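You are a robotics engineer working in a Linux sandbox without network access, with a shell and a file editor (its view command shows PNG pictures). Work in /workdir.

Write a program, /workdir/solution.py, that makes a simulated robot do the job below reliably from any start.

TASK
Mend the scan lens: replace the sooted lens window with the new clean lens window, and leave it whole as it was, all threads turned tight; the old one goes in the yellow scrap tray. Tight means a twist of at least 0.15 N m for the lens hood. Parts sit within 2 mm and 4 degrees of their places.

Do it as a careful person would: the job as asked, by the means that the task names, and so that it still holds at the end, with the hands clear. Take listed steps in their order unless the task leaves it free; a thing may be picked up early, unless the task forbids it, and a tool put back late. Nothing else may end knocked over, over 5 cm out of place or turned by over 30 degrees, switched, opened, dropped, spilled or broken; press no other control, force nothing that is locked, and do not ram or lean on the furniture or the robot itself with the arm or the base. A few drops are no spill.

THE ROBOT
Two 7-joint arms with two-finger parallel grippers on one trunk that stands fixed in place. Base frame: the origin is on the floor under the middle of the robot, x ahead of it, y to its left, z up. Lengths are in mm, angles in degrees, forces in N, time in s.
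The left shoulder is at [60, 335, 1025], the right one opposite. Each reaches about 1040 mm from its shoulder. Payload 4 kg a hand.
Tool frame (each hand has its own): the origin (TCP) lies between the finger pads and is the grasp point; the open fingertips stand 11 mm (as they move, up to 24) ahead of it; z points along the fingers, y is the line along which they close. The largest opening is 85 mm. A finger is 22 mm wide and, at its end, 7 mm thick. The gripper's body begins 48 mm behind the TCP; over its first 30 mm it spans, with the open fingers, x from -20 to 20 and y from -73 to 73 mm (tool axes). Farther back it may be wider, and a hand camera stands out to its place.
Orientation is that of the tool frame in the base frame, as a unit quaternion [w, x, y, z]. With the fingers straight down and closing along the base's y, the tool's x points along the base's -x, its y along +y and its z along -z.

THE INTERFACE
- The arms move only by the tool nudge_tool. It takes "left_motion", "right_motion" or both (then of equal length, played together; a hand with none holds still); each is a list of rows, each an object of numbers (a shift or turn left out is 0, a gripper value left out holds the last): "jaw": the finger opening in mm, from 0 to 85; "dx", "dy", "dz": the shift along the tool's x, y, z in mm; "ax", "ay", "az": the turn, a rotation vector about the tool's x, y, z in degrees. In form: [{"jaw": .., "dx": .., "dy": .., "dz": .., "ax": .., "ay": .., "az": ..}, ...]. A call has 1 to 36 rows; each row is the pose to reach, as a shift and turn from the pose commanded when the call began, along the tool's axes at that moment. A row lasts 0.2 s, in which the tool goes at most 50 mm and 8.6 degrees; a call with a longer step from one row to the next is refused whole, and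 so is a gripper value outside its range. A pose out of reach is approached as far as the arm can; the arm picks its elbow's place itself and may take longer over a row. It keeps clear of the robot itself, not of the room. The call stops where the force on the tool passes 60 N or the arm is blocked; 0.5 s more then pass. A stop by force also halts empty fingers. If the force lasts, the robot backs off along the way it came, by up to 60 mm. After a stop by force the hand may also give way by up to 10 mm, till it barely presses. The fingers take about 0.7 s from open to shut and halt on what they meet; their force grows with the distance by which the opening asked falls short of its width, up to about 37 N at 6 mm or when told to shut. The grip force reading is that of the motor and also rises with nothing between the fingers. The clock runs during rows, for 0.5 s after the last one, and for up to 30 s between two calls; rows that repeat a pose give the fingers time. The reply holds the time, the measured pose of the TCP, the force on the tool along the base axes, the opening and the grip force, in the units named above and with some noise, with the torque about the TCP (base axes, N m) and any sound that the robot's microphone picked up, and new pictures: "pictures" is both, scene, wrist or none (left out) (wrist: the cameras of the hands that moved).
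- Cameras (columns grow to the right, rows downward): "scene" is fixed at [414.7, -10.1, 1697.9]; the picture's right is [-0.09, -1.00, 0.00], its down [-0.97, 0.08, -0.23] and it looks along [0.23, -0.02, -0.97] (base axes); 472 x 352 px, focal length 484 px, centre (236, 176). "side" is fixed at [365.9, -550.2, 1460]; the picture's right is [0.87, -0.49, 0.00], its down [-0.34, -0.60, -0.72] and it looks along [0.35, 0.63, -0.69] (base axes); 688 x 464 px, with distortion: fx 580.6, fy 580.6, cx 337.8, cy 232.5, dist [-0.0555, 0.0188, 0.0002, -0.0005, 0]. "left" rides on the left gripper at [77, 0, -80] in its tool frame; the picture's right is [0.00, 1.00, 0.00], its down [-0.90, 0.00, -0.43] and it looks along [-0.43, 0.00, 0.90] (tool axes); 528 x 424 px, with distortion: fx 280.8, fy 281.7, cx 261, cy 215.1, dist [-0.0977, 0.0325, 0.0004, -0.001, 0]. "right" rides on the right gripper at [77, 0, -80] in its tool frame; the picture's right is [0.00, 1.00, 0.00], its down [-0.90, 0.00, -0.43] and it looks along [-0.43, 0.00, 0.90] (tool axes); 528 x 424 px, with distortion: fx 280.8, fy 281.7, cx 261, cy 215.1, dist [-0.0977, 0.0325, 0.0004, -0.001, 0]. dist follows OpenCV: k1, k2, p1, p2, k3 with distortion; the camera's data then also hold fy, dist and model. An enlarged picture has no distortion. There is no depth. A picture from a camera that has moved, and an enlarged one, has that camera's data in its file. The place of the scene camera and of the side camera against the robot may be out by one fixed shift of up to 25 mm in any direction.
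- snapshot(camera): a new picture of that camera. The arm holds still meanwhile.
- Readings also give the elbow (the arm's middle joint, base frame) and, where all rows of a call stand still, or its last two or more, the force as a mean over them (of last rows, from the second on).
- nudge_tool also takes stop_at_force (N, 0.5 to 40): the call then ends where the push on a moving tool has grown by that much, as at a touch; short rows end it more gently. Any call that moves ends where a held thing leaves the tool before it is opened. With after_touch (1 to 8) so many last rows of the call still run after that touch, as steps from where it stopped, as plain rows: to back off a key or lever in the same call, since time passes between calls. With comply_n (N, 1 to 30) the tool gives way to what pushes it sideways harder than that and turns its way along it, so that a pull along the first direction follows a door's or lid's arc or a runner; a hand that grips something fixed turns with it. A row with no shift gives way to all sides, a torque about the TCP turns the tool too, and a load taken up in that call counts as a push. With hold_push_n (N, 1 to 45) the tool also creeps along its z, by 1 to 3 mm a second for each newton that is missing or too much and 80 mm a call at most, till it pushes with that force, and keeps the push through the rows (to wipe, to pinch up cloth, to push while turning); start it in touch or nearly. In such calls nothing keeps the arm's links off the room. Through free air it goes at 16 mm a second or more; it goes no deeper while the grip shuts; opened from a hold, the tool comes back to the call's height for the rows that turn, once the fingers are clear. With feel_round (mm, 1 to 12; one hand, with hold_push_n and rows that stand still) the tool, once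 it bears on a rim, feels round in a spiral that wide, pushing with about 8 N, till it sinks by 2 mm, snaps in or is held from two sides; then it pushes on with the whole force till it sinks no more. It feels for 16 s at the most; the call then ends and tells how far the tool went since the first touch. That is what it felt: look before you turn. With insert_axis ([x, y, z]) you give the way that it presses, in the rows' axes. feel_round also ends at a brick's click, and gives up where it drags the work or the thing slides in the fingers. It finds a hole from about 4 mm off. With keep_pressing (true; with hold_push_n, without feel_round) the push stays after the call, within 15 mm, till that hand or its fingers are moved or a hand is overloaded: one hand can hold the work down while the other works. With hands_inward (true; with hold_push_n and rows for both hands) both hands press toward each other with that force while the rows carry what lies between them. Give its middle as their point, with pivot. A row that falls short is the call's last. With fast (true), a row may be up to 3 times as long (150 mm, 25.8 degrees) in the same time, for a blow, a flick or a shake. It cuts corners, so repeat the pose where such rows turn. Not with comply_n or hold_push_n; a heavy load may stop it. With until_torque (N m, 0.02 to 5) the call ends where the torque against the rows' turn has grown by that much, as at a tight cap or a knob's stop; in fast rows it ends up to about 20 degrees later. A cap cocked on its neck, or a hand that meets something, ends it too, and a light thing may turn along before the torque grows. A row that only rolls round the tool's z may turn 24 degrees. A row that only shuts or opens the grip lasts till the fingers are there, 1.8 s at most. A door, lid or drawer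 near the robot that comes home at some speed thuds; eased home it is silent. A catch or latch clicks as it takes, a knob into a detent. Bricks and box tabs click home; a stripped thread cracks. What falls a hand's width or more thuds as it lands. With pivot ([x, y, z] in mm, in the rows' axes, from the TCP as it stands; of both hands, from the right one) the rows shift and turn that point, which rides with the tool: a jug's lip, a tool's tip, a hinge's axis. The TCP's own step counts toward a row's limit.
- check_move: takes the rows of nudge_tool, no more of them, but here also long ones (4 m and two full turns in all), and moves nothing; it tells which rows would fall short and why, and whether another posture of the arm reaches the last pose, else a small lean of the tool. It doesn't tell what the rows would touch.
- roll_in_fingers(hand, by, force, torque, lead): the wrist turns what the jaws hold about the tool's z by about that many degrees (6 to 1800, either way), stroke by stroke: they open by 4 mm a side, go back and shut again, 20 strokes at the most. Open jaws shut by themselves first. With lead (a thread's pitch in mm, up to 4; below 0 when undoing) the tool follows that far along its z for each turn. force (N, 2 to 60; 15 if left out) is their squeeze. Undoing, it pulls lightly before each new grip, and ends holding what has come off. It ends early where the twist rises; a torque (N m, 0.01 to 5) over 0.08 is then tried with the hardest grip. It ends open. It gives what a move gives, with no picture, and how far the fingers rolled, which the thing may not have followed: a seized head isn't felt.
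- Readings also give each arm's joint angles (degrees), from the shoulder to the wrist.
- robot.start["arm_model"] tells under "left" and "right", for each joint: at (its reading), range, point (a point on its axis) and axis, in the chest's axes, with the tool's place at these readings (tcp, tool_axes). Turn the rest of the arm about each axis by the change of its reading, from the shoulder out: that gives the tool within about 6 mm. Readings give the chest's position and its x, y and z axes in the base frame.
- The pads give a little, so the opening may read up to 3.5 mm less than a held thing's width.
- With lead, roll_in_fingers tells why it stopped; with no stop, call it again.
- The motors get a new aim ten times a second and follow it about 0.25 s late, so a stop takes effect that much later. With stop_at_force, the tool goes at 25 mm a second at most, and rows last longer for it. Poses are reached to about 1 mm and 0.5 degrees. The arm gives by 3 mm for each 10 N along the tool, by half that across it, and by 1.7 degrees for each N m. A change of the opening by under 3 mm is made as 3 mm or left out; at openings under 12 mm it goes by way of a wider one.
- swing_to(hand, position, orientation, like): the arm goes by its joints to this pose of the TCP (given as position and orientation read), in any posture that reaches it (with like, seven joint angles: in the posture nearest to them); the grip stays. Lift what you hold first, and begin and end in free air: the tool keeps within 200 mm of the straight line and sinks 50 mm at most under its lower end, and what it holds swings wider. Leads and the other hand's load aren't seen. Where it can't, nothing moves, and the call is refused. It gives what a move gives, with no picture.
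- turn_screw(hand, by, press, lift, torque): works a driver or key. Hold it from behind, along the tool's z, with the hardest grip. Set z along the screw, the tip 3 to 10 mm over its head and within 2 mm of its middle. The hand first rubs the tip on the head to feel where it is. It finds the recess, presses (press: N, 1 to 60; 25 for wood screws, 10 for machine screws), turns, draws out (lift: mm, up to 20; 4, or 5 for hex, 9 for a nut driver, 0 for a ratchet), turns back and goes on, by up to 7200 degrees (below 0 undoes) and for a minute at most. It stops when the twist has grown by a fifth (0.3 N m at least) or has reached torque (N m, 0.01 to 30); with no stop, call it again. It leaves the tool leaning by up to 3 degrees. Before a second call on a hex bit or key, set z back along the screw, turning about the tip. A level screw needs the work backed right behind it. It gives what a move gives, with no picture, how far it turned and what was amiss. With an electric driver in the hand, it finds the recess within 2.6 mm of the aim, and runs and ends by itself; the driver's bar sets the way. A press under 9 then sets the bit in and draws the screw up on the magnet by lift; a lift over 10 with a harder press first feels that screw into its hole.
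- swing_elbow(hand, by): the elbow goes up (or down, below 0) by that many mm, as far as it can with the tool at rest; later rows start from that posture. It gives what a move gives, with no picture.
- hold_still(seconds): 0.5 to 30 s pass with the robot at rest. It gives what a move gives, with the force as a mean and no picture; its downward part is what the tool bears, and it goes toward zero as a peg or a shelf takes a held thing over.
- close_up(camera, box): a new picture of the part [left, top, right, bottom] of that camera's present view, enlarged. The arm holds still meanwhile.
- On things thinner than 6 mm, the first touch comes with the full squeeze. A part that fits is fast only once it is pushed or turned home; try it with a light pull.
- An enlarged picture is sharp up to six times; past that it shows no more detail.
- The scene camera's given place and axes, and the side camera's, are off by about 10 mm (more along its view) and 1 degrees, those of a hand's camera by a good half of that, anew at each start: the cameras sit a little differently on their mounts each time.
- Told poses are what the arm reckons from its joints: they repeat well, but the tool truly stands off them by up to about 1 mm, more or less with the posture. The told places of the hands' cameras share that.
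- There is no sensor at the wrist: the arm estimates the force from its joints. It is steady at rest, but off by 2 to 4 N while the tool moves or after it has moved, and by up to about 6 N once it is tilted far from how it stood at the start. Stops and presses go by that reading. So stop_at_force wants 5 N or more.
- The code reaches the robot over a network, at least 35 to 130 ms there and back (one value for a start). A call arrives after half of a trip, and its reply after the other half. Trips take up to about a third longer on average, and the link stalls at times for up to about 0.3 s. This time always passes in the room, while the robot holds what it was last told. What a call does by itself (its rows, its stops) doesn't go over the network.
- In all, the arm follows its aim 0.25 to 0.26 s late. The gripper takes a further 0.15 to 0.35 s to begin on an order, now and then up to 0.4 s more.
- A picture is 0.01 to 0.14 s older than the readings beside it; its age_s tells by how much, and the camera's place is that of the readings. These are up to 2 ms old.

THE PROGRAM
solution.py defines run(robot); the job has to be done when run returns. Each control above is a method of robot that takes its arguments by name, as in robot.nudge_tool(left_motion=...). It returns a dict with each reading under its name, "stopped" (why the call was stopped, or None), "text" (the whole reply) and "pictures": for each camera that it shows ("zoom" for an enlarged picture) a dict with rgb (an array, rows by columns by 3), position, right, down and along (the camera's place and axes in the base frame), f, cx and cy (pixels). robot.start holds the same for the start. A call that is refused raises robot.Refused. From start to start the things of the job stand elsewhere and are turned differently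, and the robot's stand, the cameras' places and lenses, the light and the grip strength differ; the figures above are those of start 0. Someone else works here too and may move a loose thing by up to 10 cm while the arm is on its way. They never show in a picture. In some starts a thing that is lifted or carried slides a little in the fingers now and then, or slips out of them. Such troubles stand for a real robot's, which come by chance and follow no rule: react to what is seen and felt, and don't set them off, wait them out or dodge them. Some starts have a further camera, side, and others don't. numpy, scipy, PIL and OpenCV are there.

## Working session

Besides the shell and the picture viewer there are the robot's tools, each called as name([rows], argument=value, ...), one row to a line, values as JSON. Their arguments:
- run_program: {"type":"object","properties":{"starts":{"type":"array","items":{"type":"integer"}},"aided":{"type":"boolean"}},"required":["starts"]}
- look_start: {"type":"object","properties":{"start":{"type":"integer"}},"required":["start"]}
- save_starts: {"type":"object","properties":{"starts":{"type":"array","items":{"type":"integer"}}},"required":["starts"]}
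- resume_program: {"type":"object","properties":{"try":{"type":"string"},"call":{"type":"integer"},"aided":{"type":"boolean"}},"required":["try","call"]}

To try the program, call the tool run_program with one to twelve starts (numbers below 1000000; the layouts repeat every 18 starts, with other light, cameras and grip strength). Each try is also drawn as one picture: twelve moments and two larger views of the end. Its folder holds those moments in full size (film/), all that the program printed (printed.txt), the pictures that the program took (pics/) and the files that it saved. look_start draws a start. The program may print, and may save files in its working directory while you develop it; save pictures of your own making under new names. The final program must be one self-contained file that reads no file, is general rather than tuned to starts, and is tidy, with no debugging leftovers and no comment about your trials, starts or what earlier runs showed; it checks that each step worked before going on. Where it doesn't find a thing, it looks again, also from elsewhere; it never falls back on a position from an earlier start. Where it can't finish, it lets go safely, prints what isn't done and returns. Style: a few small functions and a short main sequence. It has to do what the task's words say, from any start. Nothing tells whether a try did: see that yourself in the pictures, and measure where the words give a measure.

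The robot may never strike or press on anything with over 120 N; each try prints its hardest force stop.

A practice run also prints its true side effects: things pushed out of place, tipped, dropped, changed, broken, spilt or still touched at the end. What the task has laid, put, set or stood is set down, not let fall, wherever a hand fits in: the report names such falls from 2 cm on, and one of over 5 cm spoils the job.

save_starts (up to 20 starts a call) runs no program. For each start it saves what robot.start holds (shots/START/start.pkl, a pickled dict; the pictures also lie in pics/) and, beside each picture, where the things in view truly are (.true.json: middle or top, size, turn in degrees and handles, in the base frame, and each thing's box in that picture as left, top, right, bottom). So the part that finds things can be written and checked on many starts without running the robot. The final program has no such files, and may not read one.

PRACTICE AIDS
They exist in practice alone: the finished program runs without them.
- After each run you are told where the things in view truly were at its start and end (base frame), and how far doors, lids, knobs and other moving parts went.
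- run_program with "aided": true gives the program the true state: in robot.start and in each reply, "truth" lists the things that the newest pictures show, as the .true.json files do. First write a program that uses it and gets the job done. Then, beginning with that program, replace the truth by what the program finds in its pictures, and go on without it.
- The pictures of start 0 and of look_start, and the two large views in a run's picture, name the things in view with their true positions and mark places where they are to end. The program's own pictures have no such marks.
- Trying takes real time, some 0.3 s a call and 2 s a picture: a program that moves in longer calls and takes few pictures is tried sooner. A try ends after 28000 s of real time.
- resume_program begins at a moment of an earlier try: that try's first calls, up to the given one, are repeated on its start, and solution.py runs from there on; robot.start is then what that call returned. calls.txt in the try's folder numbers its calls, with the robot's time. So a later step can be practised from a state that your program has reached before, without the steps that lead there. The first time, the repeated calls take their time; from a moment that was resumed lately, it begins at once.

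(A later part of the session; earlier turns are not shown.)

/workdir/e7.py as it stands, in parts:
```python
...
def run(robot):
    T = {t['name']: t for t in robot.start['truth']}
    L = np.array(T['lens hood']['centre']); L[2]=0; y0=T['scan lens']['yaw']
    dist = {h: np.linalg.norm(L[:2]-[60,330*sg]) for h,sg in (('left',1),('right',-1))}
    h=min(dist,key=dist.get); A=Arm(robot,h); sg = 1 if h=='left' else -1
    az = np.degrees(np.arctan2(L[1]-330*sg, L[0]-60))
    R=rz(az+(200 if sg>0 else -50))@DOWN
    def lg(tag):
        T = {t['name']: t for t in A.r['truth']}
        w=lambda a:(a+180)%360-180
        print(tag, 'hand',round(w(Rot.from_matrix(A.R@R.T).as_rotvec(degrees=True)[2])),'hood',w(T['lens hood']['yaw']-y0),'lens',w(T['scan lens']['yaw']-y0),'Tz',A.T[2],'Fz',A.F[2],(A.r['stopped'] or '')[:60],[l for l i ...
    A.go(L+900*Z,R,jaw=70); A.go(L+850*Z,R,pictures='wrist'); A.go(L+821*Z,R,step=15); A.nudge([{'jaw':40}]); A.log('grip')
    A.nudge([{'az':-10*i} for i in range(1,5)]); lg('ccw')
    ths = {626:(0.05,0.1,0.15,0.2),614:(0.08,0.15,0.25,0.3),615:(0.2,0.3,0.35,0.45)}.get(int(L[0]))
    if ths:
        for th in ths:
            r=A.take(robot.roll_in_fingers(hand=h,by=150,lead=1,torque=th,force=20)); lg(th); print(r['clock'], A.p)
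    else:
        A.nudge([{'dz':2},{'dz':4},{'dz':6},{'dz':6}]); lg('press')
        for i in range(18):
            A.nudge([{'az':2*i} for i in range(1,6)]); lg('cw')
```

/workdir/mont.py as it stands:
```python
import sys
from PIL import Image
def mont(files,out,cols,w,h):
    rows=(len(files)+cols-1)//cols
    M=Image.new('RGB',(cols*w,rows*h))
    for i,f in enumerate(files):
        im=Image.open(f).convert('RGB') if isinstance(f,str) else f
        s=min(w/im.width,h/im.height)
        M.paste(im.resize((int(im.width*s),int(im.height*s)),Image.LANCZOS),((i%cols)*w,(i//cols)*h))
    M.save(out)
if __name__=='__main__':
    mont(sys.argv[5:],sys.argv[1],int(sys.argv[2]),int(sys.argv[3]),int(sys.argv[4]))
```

View /workdir/pics/m.png

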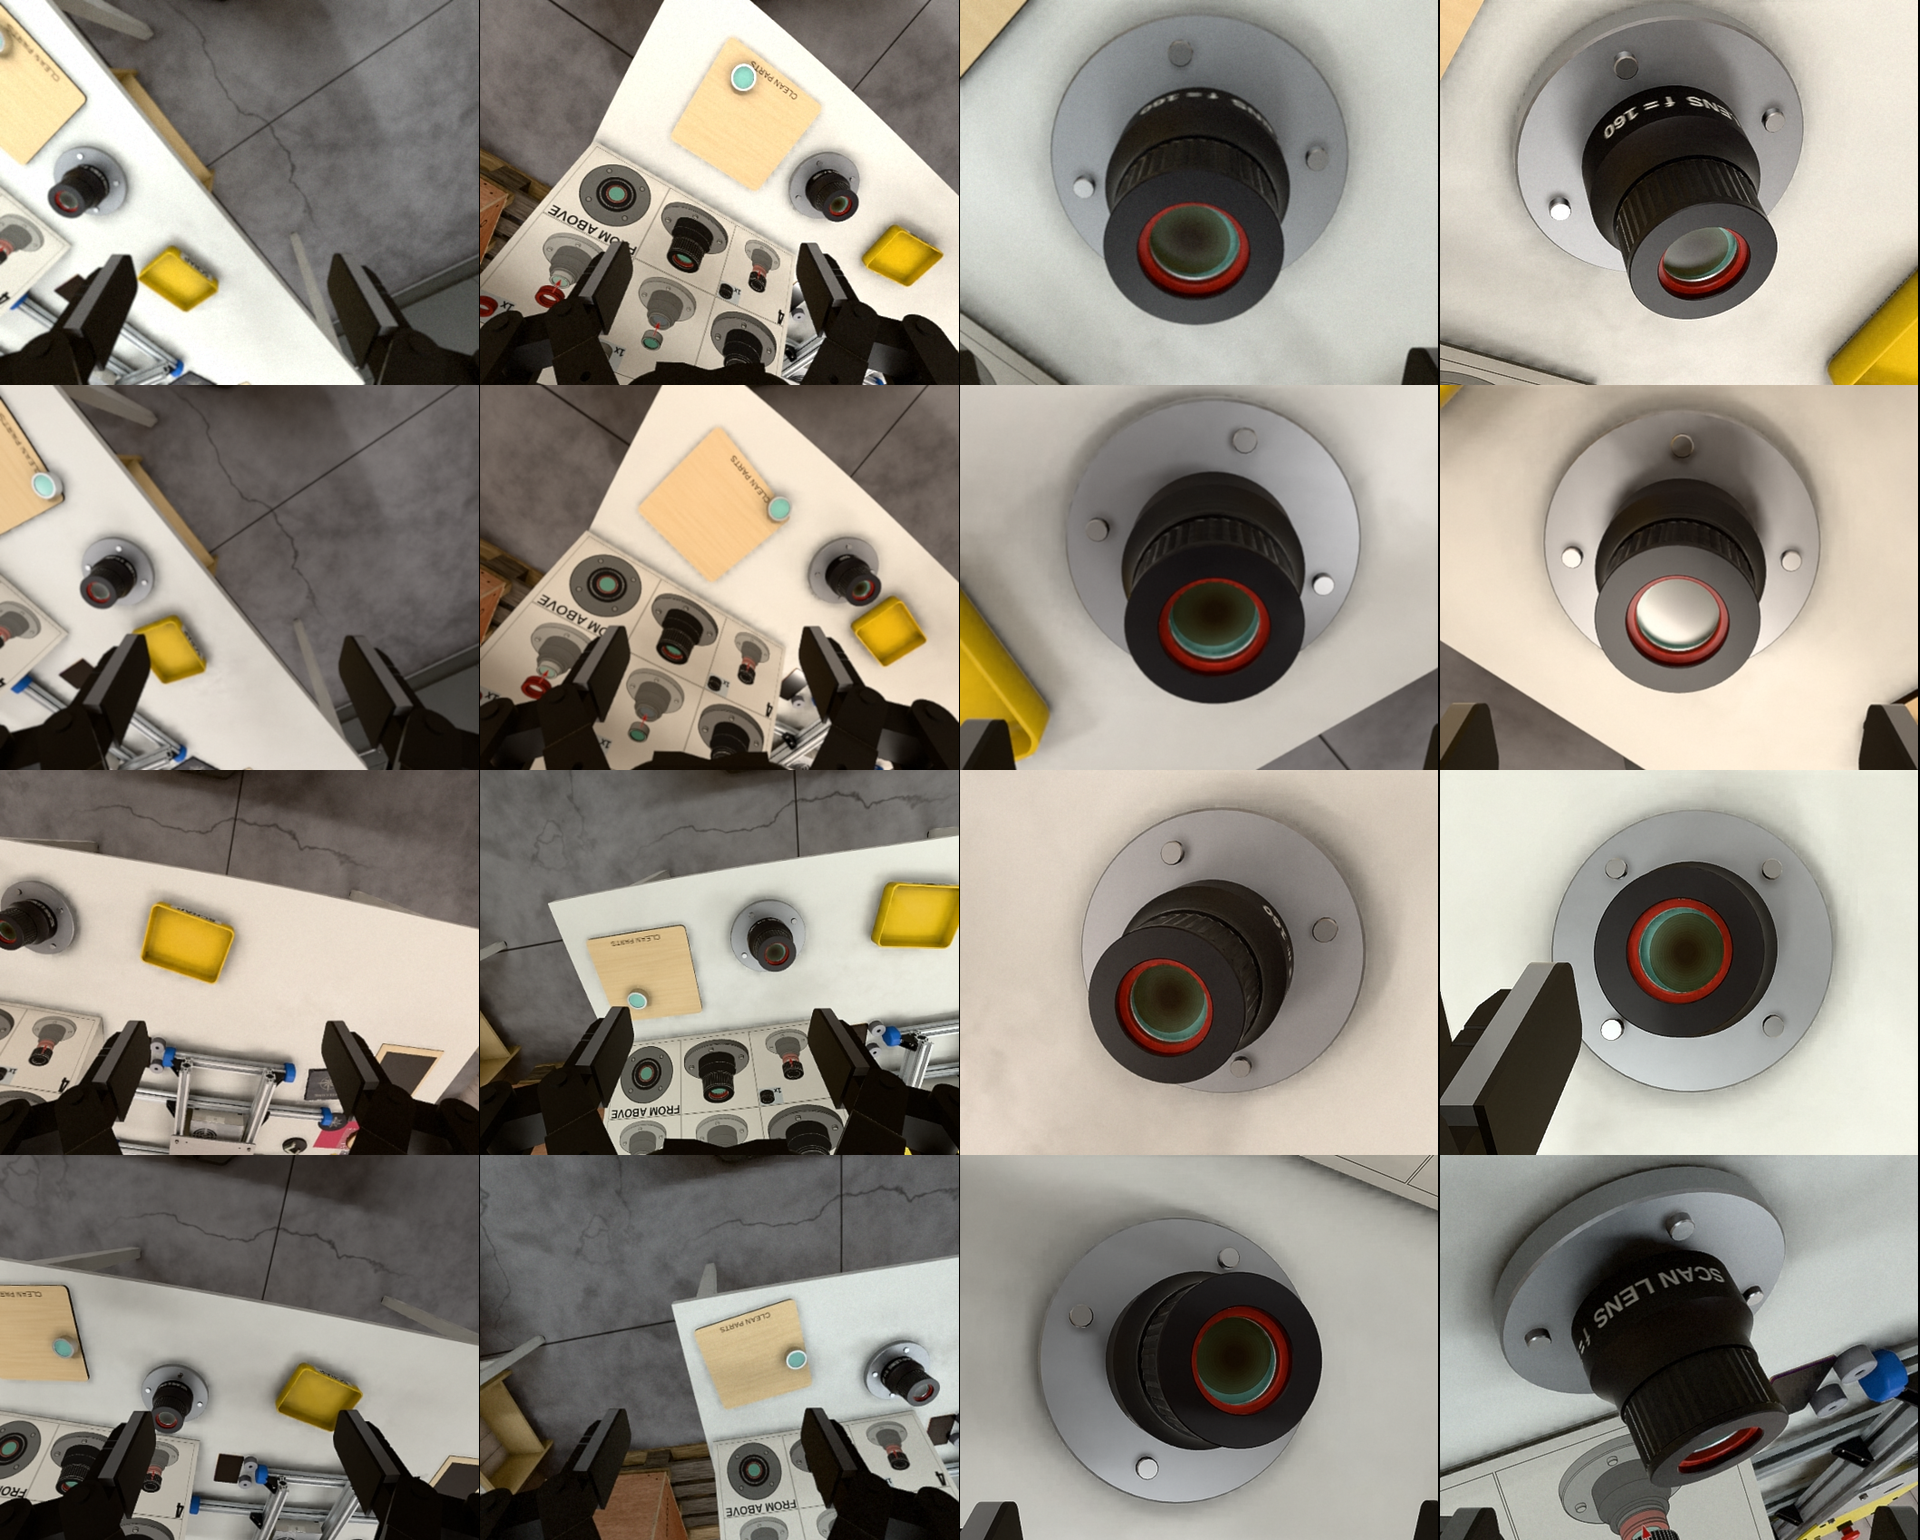

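```bash
cd /workdir; cat > vis0.py <<'E'
import numpy as np, cv2, pickle
from scipy.spatial.transform import Rotation as Rot
from scipy.optimize import least_squares
np.set_printoptions(suppress=True, precision=2, linewidth=200)
UP=np.array([0,0,1.])
def turn(v): return Rot.from_rotvec(v, degrees=True).as_matrix()
class View:
    def __init__(s, pic, fix=np.zeros(6)):
        s.pic=pic; s.rgb=pic['rgb']
        s.f=np.array([pic['f'],pic.get('fy',pic['f'])]); s.c=np.array([pic['cx'],pic['cy']])-0.5
        s.dist=np.array(pic.get('dist',np.zeros(5)),float)
        s.soft=cv2.GaussianBlur(s.rgb.astype(np.float32),(0,0),1.0)
        s.mount(fix)
    def mount(s,fix):
        C=np.c_[s.pic['right'],s.pic['down'],s.pic['along']]
        s.eye=s.pic['position']+C@fix[:3]; s.axes=C@turn(fix[3:])
        return s
    def project(s,P):
        d=(P-s.eye)@s.axes
        q=d[...,:2]/np.maximum(d[...,2:],1e-3)
        r2=(q*q).sum(-1,keepdims=True); k1,k2,p1,p2,_=s.dist
        t=np.array([p2,p1])
        return (q*(1+k1*r2+k2*r2*r2+2*(q@t)[...,None])+t*r2)*s.f+s.c
    def sample(s,uv,img=None):
        uv=uv.astype(np.float32)
        return cv2.remap(s.soft if img is None else img,uv[...,0],uv[...,1],cv2.INTER_LINEAR,borderMode=cv2.BORDER_REPLICATE)
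N=120
ANG=np.arange(N)*2*np.pi/N
RING=np.c_[np.cos(ANG),np.sin(ANG),0*ANG]
def visible(P,eye,tubes):
    ok=np.ones(len(P),bool)
    for ri,ro,z0,z1 in tubes:
        for z in np.linspace(z0,z1,8):
            t=(z-P[:,2])/(eye[2]-P[:,2])
            r=np.linalg.norm((P+t[:,None]*(eye-P))[:,:2],axis=1)
            ok&=~((z>P[:,2]+0.3)&(r>ri)&(r<ro))
    return ok
def edges(view,P,out,w,shift=0):
    uv=view.project(P); t=view.project(P+0.1*np.cross(UP,out))-uv
    n=np.c_[t[:,1],-t[:,0]]; n/=np.linalg.norm(n,axis=1,keepdims=True)
    n*=np.sign(((view.project(P+0.1*out)-uv)*n).sum(1))[:,None]
    uv=uv+shift
    k=np.arange(-w-1.5,w+1.6,0.5)
    prof=view.sample(uv[:,None]+k[None,:,None]*n[:,None])
    g=np.linalg.norm(prof[:,4:]-prof[:,:-4],axis=2)/2; k=k[2:-2]
    i=np.clip((g*np.exp(-0.5*(k/w)**2)).argmax(1),1,len(k)-2); j=np.arange(len(P))
    a,b,c=g[j,i-1],g[j,i],g[j,i+1]
    ok=(b>=a)&(b>=c)&(b>4)
    off=k[i]+0.25*(a-c)/np.minimum(a-2*b+c,-1e-6)*ok
    return uv+off[:,None]*n,n,b*ok
E
cat > prof.py <<'E'
from vis0 import *
from PIL import Image
from mont import mont
circ=np.array([[60,8],[33,8],[33,40],[27,79],[16.5,79],[60,0]],float)
def tubes(c): return [(0,c[0,0],0,c[0,1]),(0,c[1,0],8,c[2,1]),(0,29,40,48),(0,27,48,78.9)]
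sets=[]
for s in (1,10,14,16):
    d=pickle.load(open(f'runs/006_start{s}/data.pkl','rb'))
    L=np.array([t for t in d['truth'] if t['name']=='scan lens'][0]['centre']); L[2]=740
    for h in ('left','right'):
        sets.append(dict(name=(s,h),L0=L,x=np.r_[np.zeros(6),L],views=[View(p) for p in d['cal'][h]]))
def model(c,eye):
    ci=np.repeat(np.arange(len(c)),N); out=np.tile(RING,(len(c),1))
    P=out*c[ci,:1]+UP*c[ci,1:]
    ok=visible(P,eye,tubes(c))
    ok&=~((ci==2)&(((eye-P)*out).sum(1)>0))
    return ci[ok],out[ok],P[ok]
def measure(S,w,coarse=False):
    S['m']=[]
    for v in S['views']:
        v.mount(S['x'][:6]); L=S['x'][6:]
        ci,out,P=model(circ,v.eye-L); shift=0
        if coarse:
            uv=v.project(P+L); _,n,_=edges(v,P+L,out,2)
            g=np.mgrid[-50:51:2,-50:51:2].reshape(2,-1).T
            sc=np.minimum(np.linalg.norm(v.sample(g[:,None]+uv+2*n)-v.sample(g[:,None]+uv-2*n),axis=2),100).sum(1)
            shift=g[sc.argmax()]
        e,n,b=edges(v,P+L,out,w,shift); k=b>0
        S['m'].append((ci[k],out[k],e[k],n[k],b[k]))
def res(S,x,c):
    return [((v.mount(x[:6]).project(out*c[ci,:1]+UP*c[ci,1:]+x[6:])-e)*n).sum(1) for v,(ci,out,e,n,b) in zip(S['views'],S['m'])]
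for it,w in enumerate((8,8,6,4,3,2.5,2,2)):
    for S in sets:
        measure(S,w,it==0)
        S['x']=least_squares(lambda x:np.concatenate(res(S,x,circ)),S['x'],loss='cauchy',f_scale=w/4).x
    if it:
        def f(y):
            c=y[:12].reshape(6,2)
            return np.concatenate([np.concatenate(res(S,y[12+9*i:21+9*i],c)) for i,S in enumerate(sets)]+[np.full(3000,c[3,1]-79)])
        y=least_squares(f,np.r_[circ.ravel(),np.concatenate([S['x'] for S in sets])],loss='cauchy',f_scale=w/4,max_nfev=8).x
        circ=y[:12].reshape(6,2)
        for i,S in enumerate(sets): S['x']=y[12+9*i:21+9*i]
print(circ.ravel())
for S in sets:
    print(S['name'],S['x'][:6],S['x'][6:]-S['L0'],np.array([np.median(abs(r)) for r in res(S,S['x'],circ)]))
ims=[]
for i,k in ((0,1),(1,0),(3,3),(7,6),(5,5),(6,4)):
    S=sets[i]; v=S['views'][k].mount(S['x'][:6]); im=cv2.resize(v.rgb,None,fx=2,fy=2,interpolation=cv2.INTER_CUBIC)
    ci,out,P=model(circ,v.eye-S['x'][6:])
    for u in v.project(P+S['x'][6:]): cv2.circle(im,tuple(np.round(u*2+.5).astype(int)),1,(0,255,0),-1)
    ims.append(Image.fromarray(im))
mont(ims,'pics/m.png',3,660,530)
E
time python3 prof.py
```

```text
[59.11 14.72 34.   14.67 33.99 36.79 27.   79.   16.59 79.31 59.44 -0.42]
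(1, 'left') [ 1.38 -2.32  5.61 -0.28  0.31  0.38] [ 0.51  1.31 -0.95] [0.21 0.51 0.26 0.22 0.16 0.54 0.34]
(1, 'right') [  1.11  -1.77 -13.01  -0.52  -0.17  -0.73] [ 0.19 -0.51 -0.91] [0.35 0.26 0.39 0.19 0.39 0.33 0.36]
(10, 'left') [-3.28 -0.5   2.95 -0.22 -0.31 -0.5 ] [-0.84  0.82  0.97] [0.22 0.39 0.51 0.18 0.15 0.44 0.56]
(10, 'right') [  2.24  -0.03 -10.    -0.17  -0.55  -0.06] [ 0.59  0.38 -1.22] [0.27 0.54 0.36 0.49 0.24 0.59 0.54]
(14, 'left') [-2.53 -4.72 -7.27 -0.11  0.8  -0.08] [ 0.52 -1.4  -0.54] [0.36 0.53 0.6  0.57 0.43 0.6  0.41]
(14, 'right') [-3.11  3.15 -4.84 -0.01  0.22 -0.44] [-1.12 -0.48 -0.38] [0.28 0.24 0.63 0.45 0.13 0.36 0.19]
(16, 'left') [-6.53 -3.44 -2.68  0.44  0.91 -0.23] [ 0.61 -0.21  0.81] [0.49 0.53 0.18 0.63 0.17 0.55 0.22]
(16, 'right') [ 0.46 -4.32 -7.5   0.2  -0.01  0.17] [-0.07  0.26 -0.83] [0.17 0.56 0.35 0.31 0.32 0.29 0.27]
real	0m29.690s
user	0m42.628s
sys	0m0.755s
```

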